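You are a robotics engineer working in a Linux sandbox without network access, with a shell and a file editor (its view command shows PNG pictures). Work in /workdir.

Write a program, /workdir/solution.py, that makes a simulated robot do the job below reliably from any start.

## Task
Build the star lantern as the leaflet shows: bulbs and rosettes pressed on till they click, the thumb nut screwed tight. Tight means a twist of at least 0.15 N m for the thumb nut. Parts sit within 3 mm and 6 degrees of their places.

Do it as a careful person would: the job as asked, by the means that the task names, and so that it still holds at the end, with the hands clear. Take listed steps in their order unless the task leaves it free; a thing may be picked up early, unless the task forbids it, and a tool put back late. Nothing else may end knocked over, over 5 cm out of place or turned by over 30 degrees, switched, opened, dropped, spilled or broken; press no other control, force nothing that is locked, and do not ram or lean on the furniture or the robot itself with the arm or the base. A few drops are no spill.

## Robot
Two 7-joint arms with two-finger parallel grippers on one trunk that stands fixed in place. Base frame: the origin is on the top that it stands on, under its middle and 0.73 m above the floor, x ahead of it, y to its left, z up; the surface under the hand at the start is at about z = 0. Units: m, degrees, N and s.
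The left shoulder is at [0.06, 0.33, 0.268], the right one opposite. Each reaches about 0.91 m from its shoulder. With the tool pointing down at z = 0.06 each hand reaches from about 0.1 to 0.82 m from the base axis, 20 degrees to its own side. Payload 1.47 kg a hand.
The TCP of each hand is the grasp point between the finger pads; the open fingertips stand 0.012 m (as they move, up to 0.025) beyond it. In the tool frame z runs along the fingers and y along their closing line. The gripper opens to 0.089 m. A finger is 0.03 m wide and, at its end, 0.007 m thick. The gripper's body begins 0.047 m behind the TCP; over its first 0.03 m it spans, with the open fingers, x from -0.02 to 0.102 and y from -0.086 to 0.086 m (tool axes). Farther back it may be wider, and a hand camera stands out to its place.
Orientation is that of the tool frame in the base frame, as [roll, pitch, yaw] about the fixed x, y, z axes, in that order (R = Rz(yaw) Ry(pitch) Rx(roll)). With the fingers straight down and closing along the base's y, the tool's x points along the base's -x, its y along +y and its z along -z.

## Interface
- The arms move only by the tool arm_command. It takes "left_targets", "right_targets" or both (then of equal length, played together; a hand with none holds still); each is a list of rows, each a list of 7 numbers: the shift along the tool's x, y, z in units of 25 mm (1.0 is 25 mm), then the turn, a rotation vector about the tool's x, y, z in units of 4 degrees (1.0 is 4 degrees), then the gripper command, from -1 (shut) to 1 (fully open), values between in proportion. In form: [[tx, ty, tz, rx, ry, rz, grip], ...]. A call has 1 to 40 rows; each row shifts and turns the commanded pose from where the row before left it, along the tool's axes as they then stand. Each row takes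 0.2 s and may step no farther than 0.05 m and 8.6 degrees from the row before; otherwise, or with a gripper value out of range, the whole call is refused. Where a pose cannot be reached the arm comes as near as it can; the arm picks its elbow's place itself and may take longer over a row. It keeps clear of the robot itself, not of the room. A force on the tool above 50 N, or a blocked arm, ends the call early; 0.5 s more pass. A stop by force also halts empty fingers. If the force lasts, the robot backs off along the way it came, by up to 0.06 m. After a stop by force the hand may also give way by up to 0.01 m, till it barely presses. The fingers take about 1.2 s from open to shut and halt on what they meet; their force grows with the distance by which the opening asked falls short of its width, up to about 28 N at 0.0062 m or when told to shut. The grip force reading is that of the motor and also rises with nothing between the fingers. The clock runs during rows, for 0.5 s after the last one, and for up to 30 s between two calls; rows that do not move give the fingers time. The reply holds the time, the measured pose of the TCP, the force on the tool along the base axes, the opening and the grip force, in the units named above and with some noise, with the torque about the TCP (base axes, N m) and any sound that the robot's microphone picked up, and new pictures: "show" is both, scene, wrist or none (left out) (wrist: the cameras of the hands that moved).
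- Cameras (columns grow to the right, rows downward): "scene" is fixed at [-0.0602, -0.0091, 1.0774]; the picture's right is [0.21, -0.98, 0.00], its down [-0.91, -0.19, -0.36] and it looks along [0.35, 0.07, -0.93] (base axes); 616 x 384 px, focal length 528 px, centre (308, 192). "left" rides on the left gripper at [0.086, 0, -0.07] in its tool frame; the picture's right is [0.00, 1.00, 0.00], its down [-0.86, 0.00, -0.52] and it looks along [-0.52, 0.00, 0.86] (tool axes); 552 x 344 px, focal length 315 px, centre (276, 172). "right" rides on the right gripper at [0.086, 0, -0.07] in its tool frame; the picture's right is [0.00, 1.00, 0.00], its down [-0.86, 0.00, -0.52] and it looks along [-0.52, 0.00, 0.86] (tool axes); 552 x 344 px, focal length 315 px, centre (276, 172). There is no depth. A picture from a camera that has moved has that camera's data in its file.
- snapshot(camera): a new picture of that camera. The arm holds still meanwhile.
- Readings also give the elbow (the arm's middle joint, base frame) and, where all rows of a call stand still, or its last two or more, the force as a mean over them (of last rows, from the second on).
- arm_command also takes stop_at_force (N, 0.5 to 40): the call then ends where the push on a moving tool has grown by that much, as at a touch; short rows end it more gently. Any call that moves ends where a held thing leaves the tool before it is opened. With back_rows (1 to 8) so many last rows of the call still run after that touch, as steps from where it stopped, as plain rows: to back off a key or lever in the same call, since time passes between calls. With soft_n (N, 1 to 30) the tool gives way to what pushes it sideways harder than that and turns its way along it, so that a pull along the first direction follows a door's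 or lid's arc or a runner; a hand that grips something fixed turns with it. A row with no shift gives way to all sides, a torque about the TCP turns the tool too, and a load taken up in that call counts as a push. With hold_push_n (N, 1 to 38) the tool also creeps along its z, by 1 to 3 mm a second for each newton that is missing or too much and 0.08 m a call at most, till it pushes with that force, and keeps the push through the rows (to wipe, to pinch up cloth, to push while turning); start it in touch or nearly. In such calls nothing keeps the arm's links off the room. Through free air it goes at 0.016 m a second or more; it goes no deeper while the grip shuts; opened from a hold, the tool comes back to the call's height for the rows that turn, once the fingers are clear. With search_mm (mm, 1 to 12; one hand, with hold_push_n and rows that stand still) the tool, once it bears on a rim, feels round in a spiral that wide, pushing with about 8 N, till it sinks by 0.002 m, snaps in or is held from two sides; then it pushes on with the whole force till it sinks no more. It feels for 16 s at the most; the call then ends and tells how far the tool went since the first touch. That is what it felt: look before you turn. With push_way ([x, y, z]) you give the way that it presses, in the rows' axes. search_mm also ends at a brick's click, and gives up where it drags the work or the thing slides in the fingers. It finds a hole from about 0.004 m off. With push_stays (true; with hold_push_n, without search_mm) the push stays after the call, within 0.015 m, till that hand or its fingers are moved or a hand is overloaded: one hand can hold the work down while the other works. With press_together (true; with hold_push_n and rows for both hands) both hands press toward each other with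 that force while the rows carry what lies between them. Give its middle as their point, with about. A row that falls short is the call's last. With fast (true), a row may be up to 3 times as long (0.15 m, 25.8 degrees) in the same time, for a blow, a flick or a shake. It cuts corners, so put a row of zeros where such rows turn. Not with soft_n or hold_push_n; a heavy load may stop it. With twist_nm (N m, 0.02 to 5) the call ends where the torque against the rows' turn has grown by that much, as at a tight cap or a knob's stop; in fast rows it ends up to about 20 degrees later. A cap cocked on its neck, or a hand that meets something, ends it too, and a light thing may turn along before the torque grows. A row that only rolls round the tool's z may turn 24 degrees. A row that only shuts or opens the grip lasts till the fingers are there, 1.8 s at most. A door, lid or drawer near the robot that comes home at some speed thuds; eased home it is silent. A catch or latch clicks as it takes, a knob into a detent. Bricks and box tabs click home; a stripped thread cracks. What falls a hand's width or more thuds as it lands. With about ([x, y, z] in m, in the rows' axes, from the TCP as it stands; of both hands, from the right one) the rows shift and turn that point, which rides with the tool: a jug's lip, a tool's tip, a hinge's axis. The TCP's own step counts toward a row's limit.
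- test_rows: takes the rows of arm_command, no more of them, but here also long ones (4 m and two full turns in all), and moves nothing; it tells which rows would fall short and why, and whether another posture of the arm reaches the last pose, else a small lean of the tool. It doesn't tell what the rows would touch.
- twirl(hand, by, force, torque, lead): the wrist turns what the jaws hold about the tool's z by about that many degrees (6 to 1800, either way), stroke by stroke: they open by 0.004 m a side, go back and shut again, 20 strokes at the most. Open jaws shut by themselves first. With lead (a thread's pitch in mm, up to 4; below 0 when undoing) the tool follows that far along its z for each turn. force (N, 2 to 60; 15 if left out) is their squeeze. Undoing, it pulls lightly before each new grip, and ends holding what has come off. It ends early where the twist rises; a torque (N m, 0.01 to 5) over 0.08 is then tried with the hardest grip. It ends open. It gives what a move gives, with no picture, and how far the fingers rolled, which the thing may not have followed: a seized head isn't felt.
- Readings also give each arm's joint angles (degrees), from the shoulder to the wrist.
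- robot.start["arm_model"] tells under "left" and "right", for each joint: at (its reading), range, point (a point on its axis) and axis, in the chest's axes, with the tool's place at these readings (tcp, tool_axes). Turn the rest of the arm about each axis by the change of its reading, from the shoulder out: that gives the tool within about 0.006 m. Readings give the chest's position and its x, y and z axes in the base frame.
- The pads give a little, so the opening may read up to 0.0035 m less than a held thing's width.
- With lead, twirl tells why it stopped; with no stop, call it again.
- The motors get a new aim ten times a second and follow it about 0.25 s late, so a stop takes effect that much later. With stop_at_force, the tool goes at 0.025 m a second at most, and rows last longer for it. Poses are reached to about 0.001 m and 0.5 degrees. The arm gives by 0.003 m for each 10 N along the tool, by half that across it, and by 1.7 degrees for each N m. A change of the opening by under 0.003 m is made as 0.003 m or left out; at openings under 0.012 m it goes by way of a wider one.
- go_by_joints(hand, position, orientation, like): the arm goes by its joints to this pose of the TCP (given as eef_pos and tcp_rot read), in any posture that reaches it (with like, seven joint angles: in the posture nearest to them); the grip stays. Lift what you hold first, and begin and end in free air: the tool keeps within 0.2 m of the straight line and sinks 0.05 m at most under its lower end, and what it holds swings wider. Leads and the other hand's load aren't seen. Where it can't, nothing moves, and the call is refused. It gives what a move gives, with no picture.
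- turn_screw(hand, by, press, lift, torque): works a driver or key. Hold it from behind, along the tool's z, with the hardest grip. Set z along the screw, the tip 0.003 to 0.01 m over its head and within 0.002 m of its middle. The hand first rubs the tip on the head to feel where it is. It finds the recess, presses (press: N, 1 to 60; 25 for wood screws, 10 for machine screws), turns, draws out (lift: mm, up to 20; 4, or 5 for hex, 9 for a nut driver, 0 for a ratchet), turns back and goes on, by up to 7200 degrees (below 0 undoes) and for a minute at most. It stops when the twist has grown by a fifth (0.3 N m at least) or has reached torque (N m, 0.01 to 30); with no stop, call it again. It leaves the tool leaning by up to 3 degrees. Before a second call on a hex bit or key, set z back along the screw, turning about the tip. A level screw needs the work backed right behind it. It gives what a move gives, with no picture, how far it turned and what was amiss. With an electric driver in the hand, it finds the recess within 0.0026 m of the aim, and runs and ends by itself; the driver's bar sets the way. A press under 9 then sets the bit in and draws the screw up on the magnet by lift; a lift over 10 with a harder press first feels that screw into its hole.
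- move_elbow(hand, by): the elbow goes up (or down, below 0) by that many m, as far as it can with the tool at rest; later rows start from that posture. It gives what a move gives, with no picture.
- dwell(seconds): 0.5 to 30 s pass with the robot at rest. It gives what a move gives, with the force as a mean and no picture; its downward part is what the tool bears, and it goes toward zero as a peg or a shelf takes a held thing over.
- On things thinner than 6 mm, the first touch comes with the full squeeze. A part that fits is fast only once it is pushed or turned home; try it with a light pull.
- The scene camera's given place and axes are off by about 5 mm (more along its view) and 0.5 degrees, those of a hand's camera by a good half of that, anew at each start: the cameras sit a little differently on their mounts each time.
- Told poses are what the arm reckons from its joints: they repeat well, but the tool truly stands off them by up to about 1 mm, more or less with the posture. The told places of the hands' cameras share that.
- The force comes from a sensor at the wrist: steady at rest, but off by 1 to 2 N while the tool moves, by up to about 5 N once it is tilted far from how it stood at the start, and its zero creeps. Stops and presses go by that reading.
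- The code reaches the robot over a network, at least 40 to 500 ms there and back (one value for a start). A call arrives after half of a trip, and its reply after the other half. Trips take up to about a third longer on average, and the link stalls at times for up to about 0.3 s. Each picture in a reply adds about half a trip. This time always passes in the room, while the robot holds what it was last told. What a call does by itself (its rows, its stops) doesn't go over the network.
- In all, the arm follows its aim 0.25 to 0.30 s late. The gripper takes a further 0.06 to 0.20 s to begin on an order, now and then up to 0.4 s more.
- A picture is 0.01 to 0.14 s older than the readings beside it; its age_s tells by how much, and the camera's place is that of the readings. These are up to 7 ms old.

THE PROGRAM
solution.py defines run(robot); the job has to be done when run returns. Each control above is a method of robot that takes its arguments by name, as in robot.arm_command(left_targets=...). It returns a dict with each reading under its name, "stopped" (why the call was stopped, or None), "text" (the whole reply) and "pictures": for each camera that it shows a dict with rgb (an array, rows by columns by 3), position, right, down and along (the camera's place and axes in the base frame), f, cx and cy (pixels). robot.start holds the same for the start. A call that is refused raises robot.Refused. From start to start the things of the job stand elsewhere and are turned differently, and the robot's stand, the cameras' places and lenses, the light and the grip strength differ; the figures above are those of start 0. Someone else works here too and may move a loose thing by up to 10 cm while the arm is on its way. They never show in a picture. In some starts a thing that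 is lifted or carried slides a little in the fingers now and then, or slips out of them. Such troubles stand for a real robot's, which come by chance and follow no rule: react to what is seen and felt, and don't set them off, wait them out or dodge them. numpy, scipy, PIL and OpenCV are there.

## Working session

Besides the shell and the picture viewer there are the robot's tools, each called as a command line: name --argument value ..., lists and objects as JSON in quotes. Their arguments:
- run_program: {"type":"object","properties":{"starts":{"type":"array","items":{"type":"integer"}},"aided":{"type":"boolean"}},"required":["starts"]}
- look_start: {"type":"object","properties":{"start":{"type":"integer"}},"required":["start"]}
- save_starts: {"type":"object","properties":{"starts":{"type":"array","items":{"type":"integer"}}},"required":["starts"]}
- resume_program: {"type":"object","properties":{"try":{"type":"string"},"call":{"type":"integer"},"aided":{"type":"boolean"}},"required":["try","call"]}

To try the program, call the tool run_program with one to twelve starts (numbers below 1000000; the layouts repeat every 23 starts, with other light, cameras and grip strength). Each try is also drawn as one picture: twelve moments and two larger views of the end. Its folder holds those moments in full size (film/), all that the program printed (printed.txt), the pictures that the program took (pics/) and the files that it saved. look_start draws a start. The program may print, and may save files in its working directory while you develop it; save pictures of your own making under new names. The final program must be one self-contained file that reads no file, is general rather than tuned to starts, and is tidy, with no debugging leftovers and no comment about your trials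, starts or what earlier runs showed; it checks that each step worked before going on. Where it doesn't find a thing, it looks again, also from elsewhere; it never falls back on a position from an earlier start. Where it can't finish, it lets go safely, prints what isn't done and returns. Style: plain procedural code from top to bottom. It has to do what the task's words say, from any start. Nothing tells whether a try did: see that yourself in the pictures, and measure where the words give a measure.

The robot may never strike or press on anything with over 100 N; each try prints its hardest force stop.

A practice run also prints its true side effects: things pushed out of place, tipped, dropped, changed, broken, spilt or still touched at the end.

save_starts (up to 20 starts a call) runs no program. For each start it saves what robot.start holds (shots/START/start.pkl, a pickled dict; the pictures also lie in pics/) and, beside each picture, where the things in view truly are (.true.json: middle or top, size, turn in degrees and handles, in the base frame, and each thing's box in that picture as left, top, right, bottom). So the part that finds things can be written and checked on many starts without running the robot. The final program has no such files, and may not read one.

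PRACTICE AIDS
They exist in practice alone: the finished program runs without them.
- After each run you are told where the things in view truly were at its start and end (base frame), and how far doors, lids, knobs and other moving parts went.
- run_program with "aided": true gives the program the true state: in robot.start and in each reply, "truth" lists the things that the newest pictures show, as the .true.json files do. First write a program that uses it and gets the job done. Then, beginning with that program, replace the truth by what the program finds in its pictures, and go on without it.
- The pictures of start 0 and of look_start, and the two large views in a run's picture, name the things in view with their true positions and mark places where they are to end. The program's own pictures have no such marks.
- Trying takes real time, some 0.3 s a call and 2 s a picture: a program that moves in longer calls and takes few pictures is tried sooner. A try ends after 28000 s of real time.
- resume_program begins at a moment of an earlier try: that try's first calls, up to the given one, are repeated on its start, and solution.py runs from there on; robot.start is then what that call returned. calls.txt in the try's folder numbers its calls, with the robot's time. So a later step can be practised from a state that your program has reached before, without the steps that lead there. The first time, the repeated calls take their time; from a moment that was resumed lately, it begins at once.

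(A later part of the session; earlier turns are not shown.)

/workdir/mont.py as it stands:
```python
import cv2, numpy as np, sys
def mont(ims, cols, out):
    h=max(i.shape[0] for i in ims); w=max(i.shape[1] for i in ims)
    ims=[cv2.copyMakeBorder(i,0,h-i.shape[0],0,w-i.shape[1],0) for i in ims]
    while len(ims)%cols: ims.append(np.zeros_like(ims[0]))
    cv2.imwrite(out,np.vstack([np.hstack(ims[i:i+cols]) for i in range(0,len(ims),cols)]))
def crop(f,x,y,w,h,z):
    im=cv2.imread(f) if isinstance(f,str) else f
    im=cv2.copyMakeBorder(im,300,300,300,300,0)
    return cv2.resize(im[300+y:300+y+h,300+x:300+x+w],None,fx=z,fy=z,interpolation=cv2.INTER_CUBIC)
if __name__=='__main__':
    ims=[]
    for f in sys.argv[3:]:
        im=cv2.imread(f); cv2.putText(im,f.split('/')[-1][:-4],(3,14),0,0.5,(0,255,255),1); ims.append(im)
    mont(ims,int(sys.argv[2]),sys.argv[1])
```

```bash
cd /workdir && cat src/3_vision.py
```

```text
# ---------------------------------------------------------------- pictures

def camera(view):
    """The camera's corrected place and axes (rows: right, down, along)."""
    fix = ARM[view['hand']]['camera fix']
    return view['place'] + fix[:3] @ view['axes'], Rot.from_rotvec(fix[3:], degrees=True).as_matrix() @ view['axes']


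def project(view, points):
    place, axes = camera(view)
    seen = (points - place) @ axes.T
    return view['f'] * seen[..., :2] / np.maximum(seen[..., 2:], 0.01) + view['centre']


def on_plane(view, pixels, height):
    place, axes = camera(view)
    flat = (pixels - view['centre']) / view['f']
    rays = flat @ axes[:2] + axes[2]
    return place + rays * (height - place[2]) / np.minimum(rays[..., 2:], -0.01)


def sample(image, pixels, smooth=cv2.INTER_LINEAR):
    """The image's values at these pixels, 0 outside it."""
    grid = np.clip(pixels, -1e4, 1e4).astype(np.float32).reshape(-1, pixels.shape[-2], 2)
    return cv2.remap(image, grid, None, smooth).reshape(pixels.shape[:-1] + image.shape[2:])


def hull(pixels):
    return cv2.convexHull(np.asarray(pixels, np.float32))[:, 0]


def paint(mask, pixels, value):
    cv2.fillConvexPoly(mask, np.round(hull(pixels)).astype(np.int32), value)


def make_view(hand, reply):
    """A hand camera's picture with its colour classes and the mask of what the fingers leave free."""
    picture = reply['pictures'][hand]
    axes = Rot.from_matrix([picture['right'], picture['down'], picture['along']]).as_matrix()
    view = dict(hand=hand, place=np.array(picture['position']), axes=axes, f=picture['f'],
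                centre=np.array([picture['cx'], picture['cy']]) - 0.5)
    rgb = cv2.GaussianBlur(picture['rgb'].astype(np.float32), (0, 0), 0.7) + 1
    coarse = rgb[::4, ::4].reshape(-1, 3)
    tints = coarse / coarse.mean(1, keepdims=True)
    spread = np.ptp(tints, axis=1)
    view['rgb'] = rgb = rgb / np.median(tints[spread <= max(0.25, spread.min())], 0)
    view['grey'] = rgb.mean(2)
    hue, saturation, value = cv2.split(cv2.cvtColor(rgb, cv2.COLOR_RGB2HSV))
    vivid = saturation * value / (value + 10)
    view['green'] = np.float32((hue > 85) & (hue < 175) & (vivid > 0.2))
    view['red'] = np.float32(((hue < 20) | (hue > 330)) & (vivid > 0.24))
    view['gold'] = np.float32((hue >= 20) & (hue < 68) & (vivid > 0.33))
    view['blue'] = np.float32((hue > 200) & (hue < 250) & (vivid > 0.45))
    view['coloured'] = view['green'] + view['red'] + view['gold']
    view['red'] = np.maximum(view['red'], view['gold'] * cv2.dilate(view['red'], np.ones((7, 7))))  # with its gold trim

    p, R = tool_pose(hand, reply)
    half = reply[hand + '_width'] / 2
    tip = tip_length(2 * half)
    free = np.ones(hue.shape, np.float32)
    for side in (1, -1):
        for x, thick, end in ((0.0155, 0.0075, tip), (0.0155, 0.014, tip - 0.016), (0.019, 0.04, tip - 0.046)):
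            box = np.array([(a, side * b, c) for a in (-x, x) for b in (half, half + thick) for c in (-0.05, end)])
            paint(free, project(view, p + box @ R.T), 0)
    view['free'] = cv2.erode(free, np.ones((5, 5)), borderValue=0)
    return view


def find_edges(view, colour, pixels, normals, reach):
    """Where, along each normal, a thing of this colour ends. Returns the edges, which were found and which are in sight."""
    steps = np.arange(-reach - 2.5, reach + 2.6, 0.5)
    spots = pixels[:, None] + steps[:, None] * normals[:, None]
    rgb, free = sample(view['rgb'], spots, cv2.INTER_CUBIC), sample(view['free'], spots) > 0.99
    change = np.linalg.norm(rgb[:, 5:-3] - rgb[:, 3:-5], axis=2)
    if colour == 'white':
        grey, plain = rgb.mean(2), sample(view['coloured'], spots) < 0.1
        gate = (grey[:, :-8] > 1.15 * grey[:, 8:]) & plain[:, :-8] & plain[:, 8:]
    else:
        member = sample(view[colour], spots)
        gate = member[:, :-8] - member[:, 8:] > 0.4
    before, here, after = change[:, :-2], change[:, 1:-1], change[:, 2:]
    strength = here * ((gate & free[:, :-8] & free[:, 8:])[:, 1:-1] & (here >= before) & (here >= after))
    best = np.arange(len(pixels)), strength.argmax(1)
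    bend = np.minimum(before[best] - 2 * here[best] + after[best], -1e-6)
    offset = steps[best[1] + 5] + np.clip(0.25 * (before[best] - after[best]) / bend, -0.5, 0.5)
    middle = len(steps) // 2
    return pixels + offset[:, None] * normals, strength[best] > 4, free[:, middle - 5] & free[:, middle + 5]


def image_normals(view, points, along, outward):
    """Unit normals in the picture for edges that run `along`, on their `outward` side."""
    pixels = project(view, points)
    normals = (project(view, points + 1e-4 * along) - pixels)[:, ::-1] * [1, -1]
    normals /= np.linalg.norm(normals, axis=1, keepdims=True) + 1e-12
    return normals * np.sign(np.sum((project(view, points + 1e-4 * outward) - pixels) * normals, 1, keepdims=True))


def outline(view, kind, pose):
    """The edges that the thing makes in this view, as (colour inside, points in its own axes, normals in the picture)."""
    R = turned(*pose[3:])
    if kind == 'frame':
        points, outward = frame_outline()
        world = placed(pose, points)
        normals = image_normals(view, world, np.cross(UP, outward) @ R.T, outward @ R.T)
        wall = np.sum((project(view, world - PLATE_TOP * UP) - project(view, world)) * normals, 1)
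        sharp = (wall < 0.3) | (wall > 3.5)
        return [('white', points[sharp], normals[sharp])]
    body = shape(kind)
    pixels = project(view, placed(pose, body))
    order = cv2.convexHull(pixels.astype(np.float32), returnPoints=False)[:, 0]
    following = np.roll(order, -1)
    sides = pixels[following] - pixels[order]
    lengths = np.linalg.norm(sides, axis=1)
    where = np.interp((np.arange(90) + 0.5) / 90, np.r_[0, lengths.cumsum()] / lengths.sum(), np.arange(len(order) + 1))
    i, share = where.astype(int), where[:, None] % 1
    points = body[order[i]] * (1 - share) + body[following[i]] * share
    normals = (sides / lengths[:, None])[i, ::-1] * [1, -1]
    if kind == 'bulb':
        radial = toward(np.arange(0, 360, 8))
        seam = KINDS[kind]['width'] / 2 * radial + SOCKET_LENGTH * UP
        sight = (camera(view)[0] - pose[:3]) @ R
        front = radial @ sight > 0.15 * np.linalg.norm(sight)
        across = image_normals(view, placed(pose, seam), np.cross(UP, radial) @ R.T, R[:, 2])
        socket, glass = points[:, 2] < SOCKET_LENGTH - 0.0005, points[:, 2] > SOCKET_LENGTH + 0.001
        groups = [('green', points[socket], normals[socket]), ('green', seam[front], across[front]),
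                  ('white', points[glass], normals[glass])]
        return [group for group in groups if len(group[1])]
    return [(KINDS[kind]['colour'], points, normals)]


def fit(views, kind, guess, doubt, reach=10, camera_doubt=None):
    """Fits a thing's outline to the pictures' edges; `doubt` tells how unsure each number of the guessed pose is.

    With `camera_doubt` the camera's correction is fitted too. Returns the pose and the share of the outline that fits.
    """
    arm = ARM[views[0]['hand']]
    x = np.zeros(6 if camera_doubt is None else 12)

    def misses(x, matches):
        if camera_doubt is not None:
            arm['camera fix'] = x[6:] * camera_doubt
        pose = guess + x[:6] * doubt
        return np.concatenate([np.sum((project(view, placed(pose, points)) - edges) * normals, 1)
                               for view, points, edges, normals in matches])

    def costs(x, matches, scale):
        miss = misses(x, matches)
        return np.r_[np.sign(miss) * np.sqrt(np.log1p((miss / scale) ** 2)) * scale, 0.7 * x]

    for span in (reach, reach, 5, 3, 2):
        matches, in_sight, pose = [], 0, guess + x[:6] * doubt
        for view in views:
            for colour, points, normals in outline(view, kind, pose):
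                edges, found, visible = find_edges(view, colour, project(view, placed(pose, points)), normals, span)
                matches.append((view, points[found], edges[found], normals[found]))
                in_sight += np.sum(visible | found)
        x = least_squares(costs, x, args=(matches, span / 4), max_nfev=15).x
    return guess + x[:6] * doubt, np.sum(np.abs(misses(x, matches)) < 1.2) / max(in_sight, 20)


def contrast(view, points, outward, step):
    """How much brighter the picture is just inside these edge points than just outside; 0 where they are hidden."""
    inside, outside = project(view, points - step * outward), project(view, points + step * outward)
    ratio = np.log((sample(view['grey'], inside) + 1) / (sample(view['grey'], outside) + 1))
    return np.clip(ratio, -0.35, 0.35) * (sample(view['free'], inside) * sample(view['free'], outside) > 0.99)


def find_frame(views):
    """The frame's pose from the view that shows it best, or None."""
    cell = 0.002
    radius = cell * np.hypot(*np.mgrid[-64:65, -64:65])
    ring, around = np.abs(radius - 0.110) < 0.004, np.abs(radius - 0.122) < 0.004
    template = np.float32(ring / ring.sum() - around / around.sum())
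    x, y = np.mgrid[0:0.8:cell, -0.55:0.55:cell]
    plane = np.stack([x, y, 0 * x + PLATE_TOP], -1)
    points, outward = frame_outline()
    eye = toward(np.arange(-90, 91, 15))
    angles = np.arange(0, 360, 1.5)
    turns = np.array([turned(a).T for a in angles])
    best, best_score = None, 0
    for view in views:
        pixels = project(view, plane)
        seen = sample(view['free'], pixels) > 0.99
        white = np.log(sample(view['rgb'].min(2), pixels) + 1)
        raised = np.clip(cv2.morphologyEx(np.where(seen, white, 6), cv2.MORPH_TOPHAT, np.ones((13, 13))), 0, 0.3) * seen
        response = cv2.filter2D(np.float32(raised), -1, template)
        centre = plane[np.unravel_index(response.argmax(), response.shape)] - PLATE_TOP * UP
        if response.max() < 0.08:
            continue
        spokes = np.abs(contrast(view, centre + points @ turns, outward @ turns, 0.003)).mean(1)
        hanger = centre + (0.012 * eye + [0.121, 0, PLATE_TOP]) @ turns
        hanger = np.max([contrast(v, hanger, eye @ turns, 0.004).mean(1) for v in views], 0)
        guess = np.array([*centre, angles[np.argmax(spokes + 0.2 * hanger)], 0, 0])
        pose, share = fit([view], 'frame', guess, np.array([0.01, 0.01, 0.003, 3, 0, 0]), reach=5)
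        if share > 0.35 and share * response.max() > best_score:
            best, best_score = pose, share * response.max()
    return best


def find_leaflet(views):
    """The pose of the middle of the leaflet's lower edge, its x axis pointing behind it, or None."""
    half, t = LEAFLET_WIDTH / 2, np.linspace(0.03, 0.97, 16)[:, None]
    rise, across = np.array([LEAFLET_LEAN, 0, LEAFLET_HEIGHT]), np.array([0., 1, 0])
    points = np.vstack([(2 * t - 1) * half * across, half * across + t * rise / 2, -half * across + t * rise / 2])
    outward = np.repeat([-rise / np.linalg.norm(rise), across, -across], len(t), 0)
    best, score = np.r_[SCENE['frame'][:2] + [0.2, 0], 0], 0
    for spans, counts, step in (((0.15, 0.25, 24), (26, 35, 17), 0.01), ((0.012, 0.016, 3), (9, 9, 9), 0.004)):
        grid = np.meshgrid(*[np.linspace(-s, s, n) for s, n in zip(spans, counts)])
        trials = best + np.stack(grid, -1).reshape(-1, 3)
        turns = Rot.from_euler('z', -trials[:, 2:], degrees=True).as_matrix()
        edges, normals = points @ turns + (trials * [1, 1, 0])[:, None], outward @ turns
        scores = sum(contrast(view, edges, normals, step).mean(1) for view in views)
        best, score = trials[scores.argmax()], scores.max()
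    return np.array([best[0], best[1], 0, best[2], 0, 0]) if score > 0.25 else None


def open_table(view):
    """The mask of what neither the fingers nor the leaflet hide."""
    mask = view['free'].copy()
    section = ((-0.005, 0), (LEAFLET_DEPTH, 0), (LEAFLET_LEAN, LEAFLET_HEIGHT + 0.005))
    wedge = [(x, side * (LEAFLET_WIDTH / 2 + 0.003), z) for x, z in section for side in (1, -1)]
    paint(mask, project(view, placed(SCENE['leaflet'], wedge)), 0)
    return mask


def middle_of(polygon):
    m = cv2.moments(polygon)
    return np.array([m['m10'], m['m01']]) / max(m['m00'], 1e-9)


def blobs(view, colour, table):
    """The convex outlines of this colour's patches that lie wholly in sight."""
    mask = cv2.morphologyEx(view[colour], cv2.MORPH_CLOSE, np.ones((3, 3)) if view['place'][2] > 0.3 else np.ones((7, 7)))
    contours, _ = cv2.findContours(np.uint8(mask * table), cv2.RETR_EXTERNAL, cv2.CHAIN_APPROX_NONE)
    inner = cv2.erode(table, np.ones((3, 3)), borderValue=0)
    whole = [c[:, 0] for c in contours if len(c) >= 8 and inner[c[:, 0, 1], c[:, 0, 0]].mean() > 0.85]
    return [hull(np.vstack([c + d for d in ((0.3, 0), (-0.3, 0), (0, 0.3), (0, -0.3))])) for c in whole]


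def match_blob(view, kind, blob):
    """The resting pose in which a part of this kind looks most like the blob, and how alike they are (0 to 1)."""
    body = shape(kind)
    rests = [(0, 0, 0, 0)]
    if kind == 'star point':
        rests = [(0, yaw, 0, 0) for yaw in range(0, 360, 6)]
    if kind == 'bulb':
        rests += [(KINDS[kind]['width'] / 2, yaw, 90, 0) for yaw in range(0, 360, 12)]
        dome = np.vstack([r * toward(np.arange(0, 360, 45)) + z * UP for r, z in ((0.005, 0.014), (0.002, 0.016))])
        body = body[body[:, 2] <= SOCKET_LENGTH]
    centre, area = middle_of(blob), cv2.contourArea(blob)
    best, best_score = None, 0
    for rest in rests:
        pose = np.array([0, 0, *rest], float)
        middle = placed(pose, body).mean(0)
        spot = on_plane(view, centre, middle[2])
        pose[:3] += spot - middle
        pose[:3] += spot - on_plane(view, middle_of(hull(project(view, placed(pose, body)))), middle[2])
        drawn = hull(project(view, placed(pose, body)))
        if not 0.25 < area / max(cv2.contourArea(drawn), 1) < 2.5:
            break
        shared = min(cv2.intersectConvexConvex(drawn, blob)[0], area, cv2.contourArea(drawn))
        score = shared / (area + cv2.contourArea(drawn) - shared)
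        if kind == 'bulb':
            glass = project(view, placed(pose, dome))
            around = np.median(sample(view['rgb'], project(view, spot + 0.018 * toward(np.arange(0, 360, 20))))[:, 0])
            pale = np.clip((sample(view['rgb'], glass)[:, 0] / (around + 1) - 0.8) / 0.6, 0, 1)
            score = np.sqrt(score * np.mean(pale * (1 - sample(view['green'], glass))))
        if score > best_score:
            best, best_score = pose, score
    return best, best_score


def find_parts(view):
    """The kit's parts in a view, as dicts, and other coloured things, as (x, y, radius)."""
    table, parts, others = open_table(view), [], []
    for colour in ('red', 'green', 'gold', 'blue'):
        for blob in blobs(view, colour, table):
            rim = on_plane(view, blob, 0.01)
            centre = on_plane(view, middle_of(blob), 0.01)
            if np.linalg.norm((centre - view['place'])[:2]) > 1.2 * view['place'][2]:
                continue
            matches = [(kind, *match_blob(view, kind, blob)) for kind in KINDS if KINDS[kind]['colour'] == colour]
            kind, pose, score = max(matches, key=lambda m: m[2], default=(None, None, 0))
            if score > (0.55 if kind == 'bulb' else 0.72):
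                parts.append(dict(kind=kind, pose=pose, score=score))
            elif 0.015 < np.linalg.norm(rim - centre, axis=1).max() < 0.045:
                others.append((*centre[:2], np.linalg.norm(rim - centre, axis=1).max()))
            if colour != 'gold':
                paint(table, blob, 0)
    return parts, others
```

```bash
cd /workdir && cat src/4_job.py src/9_debug.py dev.py build.sh ed.py
```

```text
# ---------------------------------------------------------------- keeping track of the table

def look(hand):
    return make_view(hand, send(hand, np.zeros((1, 6)), show='wrist'))


def viewpoint(hand, place, heading, tilt, cost=0):
    """A plan that puts the hand's camera at this place."""
    R = pointing(heading, tilt)
    return dict(hand=hand, opening=0.014, cost=cost, poses=[(np.array(place) - R @ CAMERA_AT, R)])


def look_at(spot, hands=SIDE, distance=0.3, heading=None, tilt=15):
    """A picture of a spot, from near the wished side if one is given. None if no hand gets there."""
    plans = []
    for hand in hands:
        for side in range(0, 360, 15):
            for lean in (tilt, tilt - 15, tilt + 15):
                sight = pointing(side, lean) @ [-0.36, 0, 0.93]
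                cost = abs(lean - tilt) / 30 + (0 if heading is None else abs(wrap(side - heading)) / 40)
                plans.append(viewpoint(hand, spot - distance * sight, side, lean, cost))
    plan = begin(plans)
    return plan and look(plan['hand'])


def apart(a, b):
    return np.linalg.norm(np.subtract(a[:2], b[:2]))


def forget(part):
    SCENE['loose'] = [other for other in SCENE['loose'] if other is not part]


def notice(view):
    """Updates the list of loose parts: each sighting raises a part's credit, each empty place lowers it."""
    found, others = find_parts(view)
    found = [part for part in found if apart(part['pose'], SCENE['frame']) < 0.6 and not any(
        apart(part['pose'], seat_pose(kind, number)) < 0.015 for kind, number in SCENE['filled'])]
    table = open_table(view)
    for part in SCENE['loose']:
        twins = [new for new in found if new['kind'] == part['kind'] and apart(new['pose'], part['pose']) < 0.02]
        if twins:
            twin = min(twins, key=lambda new: apart(new['pose'], part['pose']))
            found = [new for new in found if new is not twin]
            part.update(pose=twin['pose'], credit=min(part['credit'] + twin['score'], 2), seen=view)
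        elif sample(table, project(view, placed(part['pose'], 1.3 * shape(part['kind'])))).min() > 0.99:
            part['credit'] -= 0.4
    SCENE['loose'] = [part for part in SCENE['loose'] if part['credit'] > 0]
    SCENE['loose'] += [dict(kind=new['kind'], pose=new['pose'], credit=new['score'], seen=view, failures=0) for new in found]
    known = [part['pose'] for part in SCENE['loose']]
    others += [old for old in SCENE['others'] if sample(table, project(view, np.array([[*old[:2], 0.01]])))[0] < 0.99]
    SCENE['others'] = [thing for thing in others if apart(thing, SCENE['frame']) > FRAME_RADIUS + 0.02
                       and all(apart(thing, pose) > 0.035 for pose in known)]


def loose(kind):
    return [part for part in SCENE['loose'] if part['kind'] == kind]


def free_seats(kind):
    return [number for number in range(KINDS[kind]['count']) if (kind, number) not in SCENE['filled']]


def survey_views(shift=0):
    """Pictures from high above that together cover the table; `shift` varies their places."""
    views = []
    for hand, side in SIDE.items():
        for x, y, heading, tilt in ((0.36, 0.44, 25, 20), (0.52, 0.29, 0, 31), (0.42, 0.04, -20, 31), (0.22, 0.07, -30, 22)):
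            place = np.array([x - 0.04 * shift, side * (y + 0.07 * shift), 0.5])
            if begin([viewpoint(hand, place, side * (heading + 50 * shift) + turn, tilt, abs(turn) / 20) for turn in (0, 20, -20)]):
                views.append(look(hand))
    return views


def calibrate(hand):
    """Finds how the hand's camera really sits, from pictures of the frame taken from all round."""
    frame = SCENE['frame']
    outward = bearing(frame[:3] - ARM[hand]['points'][0])
    views = [look_at(frame[:3], [hand], distance, outward + turn, tilt) for turn, tilt, distance in
             ((135, 20, 0.3), (70, 0, 0.23), (0, 22, 0.29), (-70, 0, 0.29), (-135, 5, 0.23))]
    views = [view for view in views if view]
    if len(views) < 3:
        raise RuntimeError('the %s hand cannot see the frame from enough sides' % hand)
    pose, share = fit(views, 'frame', frame, np.array([0.01, 0.01, 0.002, 3, 0, 0]), camera_doubt=np.repeat([0.003, 0.4], 3))
    if share < 0.8:
        raise RuntimeError('the %s camera cannot be calibrated' % hand)
    SCENE['frame'] = pose


def get_bearings():
    """Finds the frame, the leaflet and the loose parts."""
    for hand in SIDE:
        rise(hand, 0.38)
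    views = survey_views()
    SCENE['frame'] = find_frame(views)
    SCENE['leaflet'] = find_leaflet(views)
    for view in views:
        notice(view)
    for hand in reversed(SIDE):
        calibrate(hand)


def track_frame(view):
    """Refreshes the frame's pose from a close picture. False if it is not where it was."""
    pose, share = fit([view], 'frame', SCENE['frame'], np.array([0.004, 0.004, 0.001, 2, 0, 0]))
    if share > 0.3:
        SCENE['frame'] = pose
    return share > 0.3


# ---------------------------------------------------------------- handling parts

def grasp_pose(kind, pose, heading):
    """The tool pose that grips a resting part. For parts that have a direction, `heading` counts from it."""
    spec = KINDS[kind]
    tip = tip_length(spec['width'])
    if lying(pose):
        R = pointing(pose[3] + heading, -4)
        return pose[:3] - R @ [-0.018, 0, tip - 0.0037], R
    R = pointing(heading + (pose[3] if kind == 'star point' else 0))
    return pose[:3] + (spec['hold'] + tip) * UP, R


def pick(part):
    """Looks at a loose part closely, grips it and lifts it. Returns the hand that holds it, or None."""
    kind, spec = part['kind'], KINDS[part['kind']]
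    planned = part['pose']
    headings = [0] if lying(planned) else [0, 180] if kind == 'star point' else range(0, 360, 15)
    plans = []
    for hand in SIDE:
        for heading in headings:
            p, R = grasp_pose(kind, planned, heading)
            for back, cost in ((0.05, 0), (0, 0.5)):
                above = np.r_[(p - back * R[:, 0])[:2], TRAVEL_HEIGHT]
                plans.append(dict(hand=hand, opening=spec['width'] + 0.011, cost=cost, heading=heading,
                                  poses=[(above, R), (p + 0.03 * UP, R), (p, R)]))
    plan = begin(plans, part)
    if plan is None:
        return None
    hand = plan['hand']
    far = look(hand)
    notice(far)
    if part['seen'] is not far or lying(part['pose']) != lying(planned):
        return None
    doubt = np.array([0.005, 0.005, 0.0005, 15, 0, 0])
    pose, share = fit([far], kind, part['pose'], doubt, reach=5)
    p, R = grasp_pose(kind, pose, plan['heading'])
    glide(hand, p + 0.025 * UP, R)
    near = look(hand)
    pose, share = fit([far, near], kind, pose, doubt, reach=5)
    p, R = grasp_pose(kind, pose, plan['heading'])
    if share < 0.5 or not glide(hand, p, R, step=0.004, stop_at_force=5):
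        rise(hand)
        return None
    if abs(set_opening(hand, 0) - spec['width']) > 0.004:
        set_opening(hand, plan['opening'])
        rise(hand)
        return None
    view = look(hand)
    p, R = tool_pose(hand)
    pose[:3] -= (pose[:3] - p) @ R[:, 1] * R[:, 1]
    pose, share = fit([view], kind, pose, np.array([0.001, 0.001, 0, 2, 0, 0]), reach=5)
    ARM[hand]['load'] = dict(kind=kind, at=(pose[:3] - p) @ R, axes=R.T @ turned(*pose[3:]))
    forget(part)
    rise(hand)
    return hand


def load_pose(hand):
    """Where the held part is now, going by where it was last seen in the fingers."""
    (p, R), load = tool_pose(hand), ARM[hand]['load']
    return np.r_[p + R @ load['at'], Rot.from_matrix(R @ load['axes']).as_euler('ZYX', degrees=True)]


def let_go(hand):
    set_opening(hand, KINDS[ARM[hand]['load']['kind']]['width'] + 0.009)
    ARM[hand]['load'] = None


def free_spots():
    """Bare places of the table among the kit's things, with how much room each has."""
    x, y = np.mgrid[0.14:0.6:0.03, -0.4:0.41:0.03]
    spots = np.stack([x.ravel(), y.ravel(), 0 * x.ravel()], 1)
    standing = np.vstack([posts(), [*SCENE['frame'][:2], FRAME_RADIUS + 0.005, 0], [*placed(SCENE['frame'], [0.121, 0, 0])[:2], 0.012, 0]])
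    room = (np.linalg.norm(spots[:, None, :2] - standing[:, :2], axis=2) - standing[:, 2]).min(1)
    room = np.minimum(room, (SCENE['leaflet'][:3] - spots) @ toward(SCENE['leaflet'][3]))
    return [(spot, r) for spot, r in zip(spots, room) if r > 0.035 and apart(spot, SCENE['frame']) < 0.33]


def stand_up(hand):
    """Tips the held bulb until it is nearly upright and sets it on the table, where it settles on its socket."""
    load, plans = ARM[hand]['load'], []
    rim = load['at'] + KINDS['bulb']['width'] / 2 * load['axes'][:, 0]
    for spot, room in sorted(free_spots(), key=lambda s: -s[1])[:60:4]:
        for heading in range(0, 360, 30):
            for tilt, cost in ((68, 0), (60, 0.6)):
                R = pointing(heading, tilt)
                p = spot - R @ rim
                plans.append(dict(hand=hand, opening=0.023, cost=cost + max(0, 1 - room / 0.07), spot=spot,
                                  poses=[(np.r_[p[:2], TRAVEL_HEIGHT], R), (p, R)]))
    plan = begin(plans)
    p, R = plan['poses'][-1]
    glide(hand, p + 0.005 * UP, R, step=0.02)
    glide(hand, p - 0.003 * UP, R, step=0.0008, stop_at_force=2)
    let_go(hand)
    rise(hand)
    SCENE['loose'].append(dict(kind='bulb', pose=np.r_[plan['spot'] - 0.007 * toward(bearing(R[:, 2])), 0, 0, 0],
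                               credit=2, seen=None, failures=0))


def bring_over_seat(hand):
    """Carries the held part to just above a free seat and lines it up by sight. Returns the seat's number."""
    load = ARM[hand]['load']
    kind, spec = load['kind'], KINDS[load['kind']]
    plans = []
    for number in free_seats(kind):
        seat = seat_pose(kind, number)
        for heading in [seat[3] + bearing(load['axes'][:, 0])] if kind == 'star point' else range(0, 360, 12):
            R = pointing(heading)
            p = seat[:3] - R @ load['at']
            plans.append(dict(hand=hand, opening=spec['width'] + 0.009, cost=0, number=number,
                              poses=[(np.r_[p[:2], TRAVEL_HEIGHT], R), (p, R)]))
    plan = begin(plans)
    track_frame(look(hand))
    R = plan['poses'][0][1]
    for gap in (0.005, 0.002):
        seat = seat_pose(kind, plan['number'])
        if kind == 'star point':
            R = pointing(seat[3] + bearing(load['axes'][:, 0]))
        p = seat[:3] + (spec['entry'] + gap) * UP - R @ load['at']
        glide(hand, p, R, step=0.015)
        if gap > 0.003:
            view = look(hand)
            track_frame(view)
            pose, share = fit([view], kind, load_pose(hand), np.array([0.001, 0.001, 0, 2, 0, 0]), reach=5)
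    settle(hand, p)
    return plan['number']


def put_on(hand):
    load = ARM[hand]['load']
    kind = load['kind']
    number = bring_over_seat(hand)
    seat = seat_pose(kind, number)
    glide(hand, ARM[hand]['aim'][0] - (KINDS[kind]['entry'] + 0.005) * UP, step=0.001, stop_at_force=4)
    if kind in ('bulb', 'rosette'):
        send(hand, np.zeros((15, 6)), hold_push_n=30)
    elif kind == 'thumb nut':
        for _ in range(2):
            received(hand, LINK['robot'].twirl(hand=hand, by=1800, force=20, torque=0.25, lead=1.25), True)
    elif load_pose(hand)[2] - seat[2] > 0.002:
        send(hand, np.zeros((15, 6)), hold_push_n=10, search_mm=3)
    let_go(hand)
    rise(hand)
    SCENE['filled'].append((kind, number))
    view = look(hand)
    track_frame(view)
    fit([view], kind, seat_pose(kind, number), np.array([0.0003, 0.0003, 0.003, 2, 0, 0]), reach=5)


def run(robot):
    start = robot.start
    LINK.update(robot=robot, reply=start)
    SCENE.update(frame=None, leaflet=None, loose=[], others=[], filled=[], spread=[-0.3, 0.3])
    for hand in SIDE:
        model, chest = start['arm_model'][hand], np.array(start['chest position'])
        ARM[hand] = {'at': np.array(model['at']), 'range': np.array(model['range']), 'points': model['point'] + chest,
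                     'axes': np.array(model['axis']), 'tcp': model['tcp'] + chest, 'tool axes': np.array(model['tool_axes']).T,
                     'aim': tool_pose(hand), 'opening': FULL_OPENING, 'camera fix': np.zeros(6), 'load': None}
    get_bearings()
    for kind in KINDS:
        for _ in range(3 * KINDS[kind]['count']):
            if not free_seats(kind) or not loose(kind):
                break
            part = min(loose(kind), key=lambda part: (part['failures'], lying(part['pose']), -part['credit']))
            was_lying = lying(part['pose'])
            hand = pick(part)
            if hand is None:
                part['failures'] += 1
            elif was_lying:
                stand_up(hand)
            else:
                put_on(hand)


# ======== development wrappers
import pickle as _pk, time as _tm, traceback as _tb, zlib as _zl
np.set_printoptions(precision=1, suppress=True, linewidth=250)
_LOG = []; _N = [0, 0]; _FITS = []
def _log(*a):
    if not _LOG: _LOG.append(open('log.txt', 'w'))
    print('%4d %6.1f' % (_N[0], LINK['reply']['time']), *a, file=_LOG[0], flush=True)
def _mm(p): return np.array(p) * [1e3, 1e3, 1e3, 1, 1, 1][:len(p)]
def _wrap(name, before=None, after=None):
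    if name not in globals(): return
    f = globals()[name]
    def g(*a, **k):
        if before: before(*a, **k)
        r = f(*a, **k)
        if after: after(r, *a, **k)
        return r
    globals()[name] = g
class _Spy:
    def __init__(s, r): s.r = r; s.start = r.start; s.Refused = r.Refused
    def __getattr__(s, name):
        def call(**k):
            try: r = getattr(s.r, name)(**k)
            except s.Refused as e:
                _log('    REFUSED', name, e); raise
            _N[0] += 1
            h = k.get('hand') or ('left' if 'left_targets' in k else 'right')
            if 'time' not in r:
                if 'every row' not in r['text']: _log('    ', name, r['text'])
                return r
            extra = [l for l in r['text'].split('\n') if not l.startswith(('time', 'left_', 'right_', 'chest', 'left joints', 'right joints'))]
            o = {a: b for a, b in k.items() if 'targets' not in a and a not in ('hand', 'position', 'orientation', 'like')}
            q = np.round(r[h + '_joint angles']).astype(int) if name == 'go_by_joints' else ''
            if name == 'go_by_joints' and np.abs(q - k['like']).max() > 8: q = (q, 'LIKE', np.round(k['like']))
            _log('    .', name[:5], h[0], _mm(r[h + '_eef_pos']), 'F', r[h + '_contact_force'], 'w', round(1000 * r[h + '_width'], 1), q, o or '', ' | '.join(extra).replace('the force on the tool changed by as much as was asked; the commanded pose now lies on the row\'s line, as far along as the tool got', 'touch'))
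            return r
        return call
def _view(v, hand, reply):
    _N[1] += 1; v['id'] = _N[1]
    r = {k: x for k, x in reply.items() if k != 'text'}
    with open('views%d.pkl' % (_N[1] // 60), 'ab') as f: _pk.dump((v['id'], hand, _zl.compress(_pk.dumps(r), 1)), f)
    _log('   view', v['id'], hand)
def _fit(r, views, kind, guess, doubt, *a, **k):
    _log('   fit', kind, [v['id'] for v in views], _mm(r[0]), 'moved', _mm(r[0] - guess), 'share %.2f' % r[1])
    _FITS.append(([v['id'] for v in views], kind, guess.copy(), doubt, r[0].copy(), r[1]))
def _parts(*a, **k): _log('  loose', ' '.join('%s%s(%.0f,%.0f,y%.0f)c%.1f' % (p['kind'][:3], '-' * int(lying(p['pose'])), *_mm(p['pose'])[[0, 1, 3]], p['credit']) for p in SCENE['loose']), 'others', np.round(np.array(SCENE['others']) * 1000).astype(int).tolist())
def _state():
    return dict(ARM=ARM, SCENE={**SCENE, 'loose': [{**p, 'seen': None} for p in SCENE['loose']]})
def _pick(part, *a, **k):
    _log('PICK', part['kind'], _mm(part['pose']))
    with open('states.pkl', 'ab') as f: _pk.dump((_N[0], _state()), f)
_wrap('make_view', after=_view); _wrap('fit', after=_fit)
_wrap('get_bearings', after=lambda r: (_parts(), _log('  frame', _mm(SCENE['frame']), 'leaflet', _mm(SCENE['leaflet']), [_mm(a['camera fix']) for a in ARM.values()])))
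_wrap('pick', _pick, lambda r, *a, **k: _log('  picked', r, _mm(ARM[r]['load']['at']) if r and ARM[r]['load'] else 'FAILED') or (r or _parts()))
_wrap('ranked', after=lambda r, plans, *a, **k: _log('   ranked', len(plans), '->', len(r), [(p['hand'][0], round(float(p['cost']), 2)) for p in r[:1]]))
for _n in ('stand_up', 'put_on', 'set_down', 'tighten', 'press_home', 'inspect', 'search', 'refind_frame'):
    _wrap(_n, lambda *a, _n=_n, **k: _log(_n.upper(), *[x for x in a if isinstance(x, (str, int))]), lambda r, *a, _n=_n, **k: _log('  end', _n, r))
_run = run
def run(robot):
    try: _run(_Spy(robot))
    except Exception: _log(_tb.format_exc()); print(_tb.format_exc()[-600:])
    _pk.dump((_state(), _FITS), open('end.pkl', 'wb'))
    print('filled', len(SCENE['filled']), 'cpu %.0f' % _tm.process_time())
import pickle,zlib,glob,sys,time,json
_src=''.join(open(f'src/{f}.py').read() for f in ('1_head','2_arm','3_vision','4_job'))
_src=_src.replace("    return np.minimum(own, (np.min(gaps, 0) - radii).min(1))","    LINK['gaps']=np.c_[own,(np.array(gaps)-radii).min(2).T]; LINK['which']=(np.min(gaps,0)-radii).argmin(1)+6\n    return np.minimum(own, (np.min(gaps, 0) - radii).min(1))")
exec(_src)
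from mont import mont,crop
np.set_printoptions(precision=1,suppress=True,linewidth=220)
def loadall(f):
    out=[]
    with open(f,'rb') as h:
        while True:
            try: out.append(pickle.load(h))
            except EOFError: return out
def rundir(r): return sorted(glob.glob(f'runs/*{r}'))[-1]
def state(r,call=None):
    d=rundir(r)
    st=pickle.load(open(d+'/end.pkl','rb'))[0] if call is None else [s for n,s in loadall(d+'/states.pkl') if n>=call][0]
    ARM.update(st['ARM']); SCENE.update(st['SCENE'])
    LINK['reply']={**{h+'_joint angles':parking_posture(h,55) for h in SIDE},**{h+'_width':.02 for h in SIDE}}
_C={}
def raw(r,i):
    f=f'{rundir(r)}/views{i//60}.pkl'
    if f not in _C:
        if len(_C)>4: _C.clear()
        _C[f]={n:(h,z) for n,h,z in loadall(f)}
    h,z=_C[f][i]; return h,pickle.loads(zlib.decompress(z))
def getview(r,i): v=make_view(*raw(r,i)); v['id']=i; return v
def fits(r): return pickle.load(open(rundir(r)+'/end.pkl','rb'))[1]
def pic(r,i):
    h,x=raw(r,i); im=x['pictures'][h]['rgb'][...,::-1].copy(); cv2.putText(im,str(i),(3,14),0,.5,(0,255,255),1); return im
def mm(p): return np.array(p)*[1e3,1e3,1e3,1,1,1][:len(p)]
def overlay(v,kind,pose,size=330,reach=3,pad=1.5,label=''):
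    G=[(project(v,placed(pose,P)),*find_edges(v,c,project(v,placed(pose,P)),N,reach)) for c,P,N in outline(v,kind,pose)]
    U,E,f,vis=[np.concatenate(x) for x in zip(*G)]
    m=(U.max(0)+U.min(0))/2; w=int(min(np.ptp(U,axis=0).max()*pad,560)); o=np.clip((m-w/2).astype(int),-290,[552,344]); Z=size/w
    im=(255*np.clip(v['rgb'][...,::-1]/255.,0,1)**.7).astype('u1'); im[cv2.morphologyEx(v['free'],cv2.MORPH_GRADIENT,np.ones((2,2)))>0]=(0,128,255)
    im=crop(im,*o,w,w,Z)
    for u in U: cv2.circle(im,tuple(np.round((u-o+.5)*Z-.5).astype(int).tolist()),1,(255,255,0),-1)
    for u in E[f]: cv2.circle(im,tuple(np.round((u-o+.5)*Z-.5).astype(int).tolist()),1,(255,0,255),-1)
    cv2.putText(im,label,(3,14),0,.5,(0,255,255),1)
    return im
def why(hand,p,R,opening,ignore=None,outward=55):
    q,ok=postures(hand,np.array([p]),np.array([R])); c=clearance(hand,q,opening,ignore,parking_posture(OTHER[hand],outward))
    print(hand,ok,np.round(q[0]),'own,balls,table,posts,leaf,wall,side,ring',np.round(1000*LINK['gaps'][0]),LINK['which'])
cd /workdir; cat src/1_head.py src/2_arm.py src/3_vision.py src/4_job.py > solution.py
[ "$1" = dbg ] && cat src/9_debug.py >> solution.py
python3 -c "import solution"
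def sub(f,a,b):
    f={'1':'src/1_head.py','2':'src/2_arm.py','3':'src/3_vision.py','4':'src/4_job.py','9':'src/9_debug.py'}.get(f,f)
    s=open(f).read(); assert s.count(a)==1,(f,a,s.count(a)); open(f,'w').write(s.replace(a,b))
```

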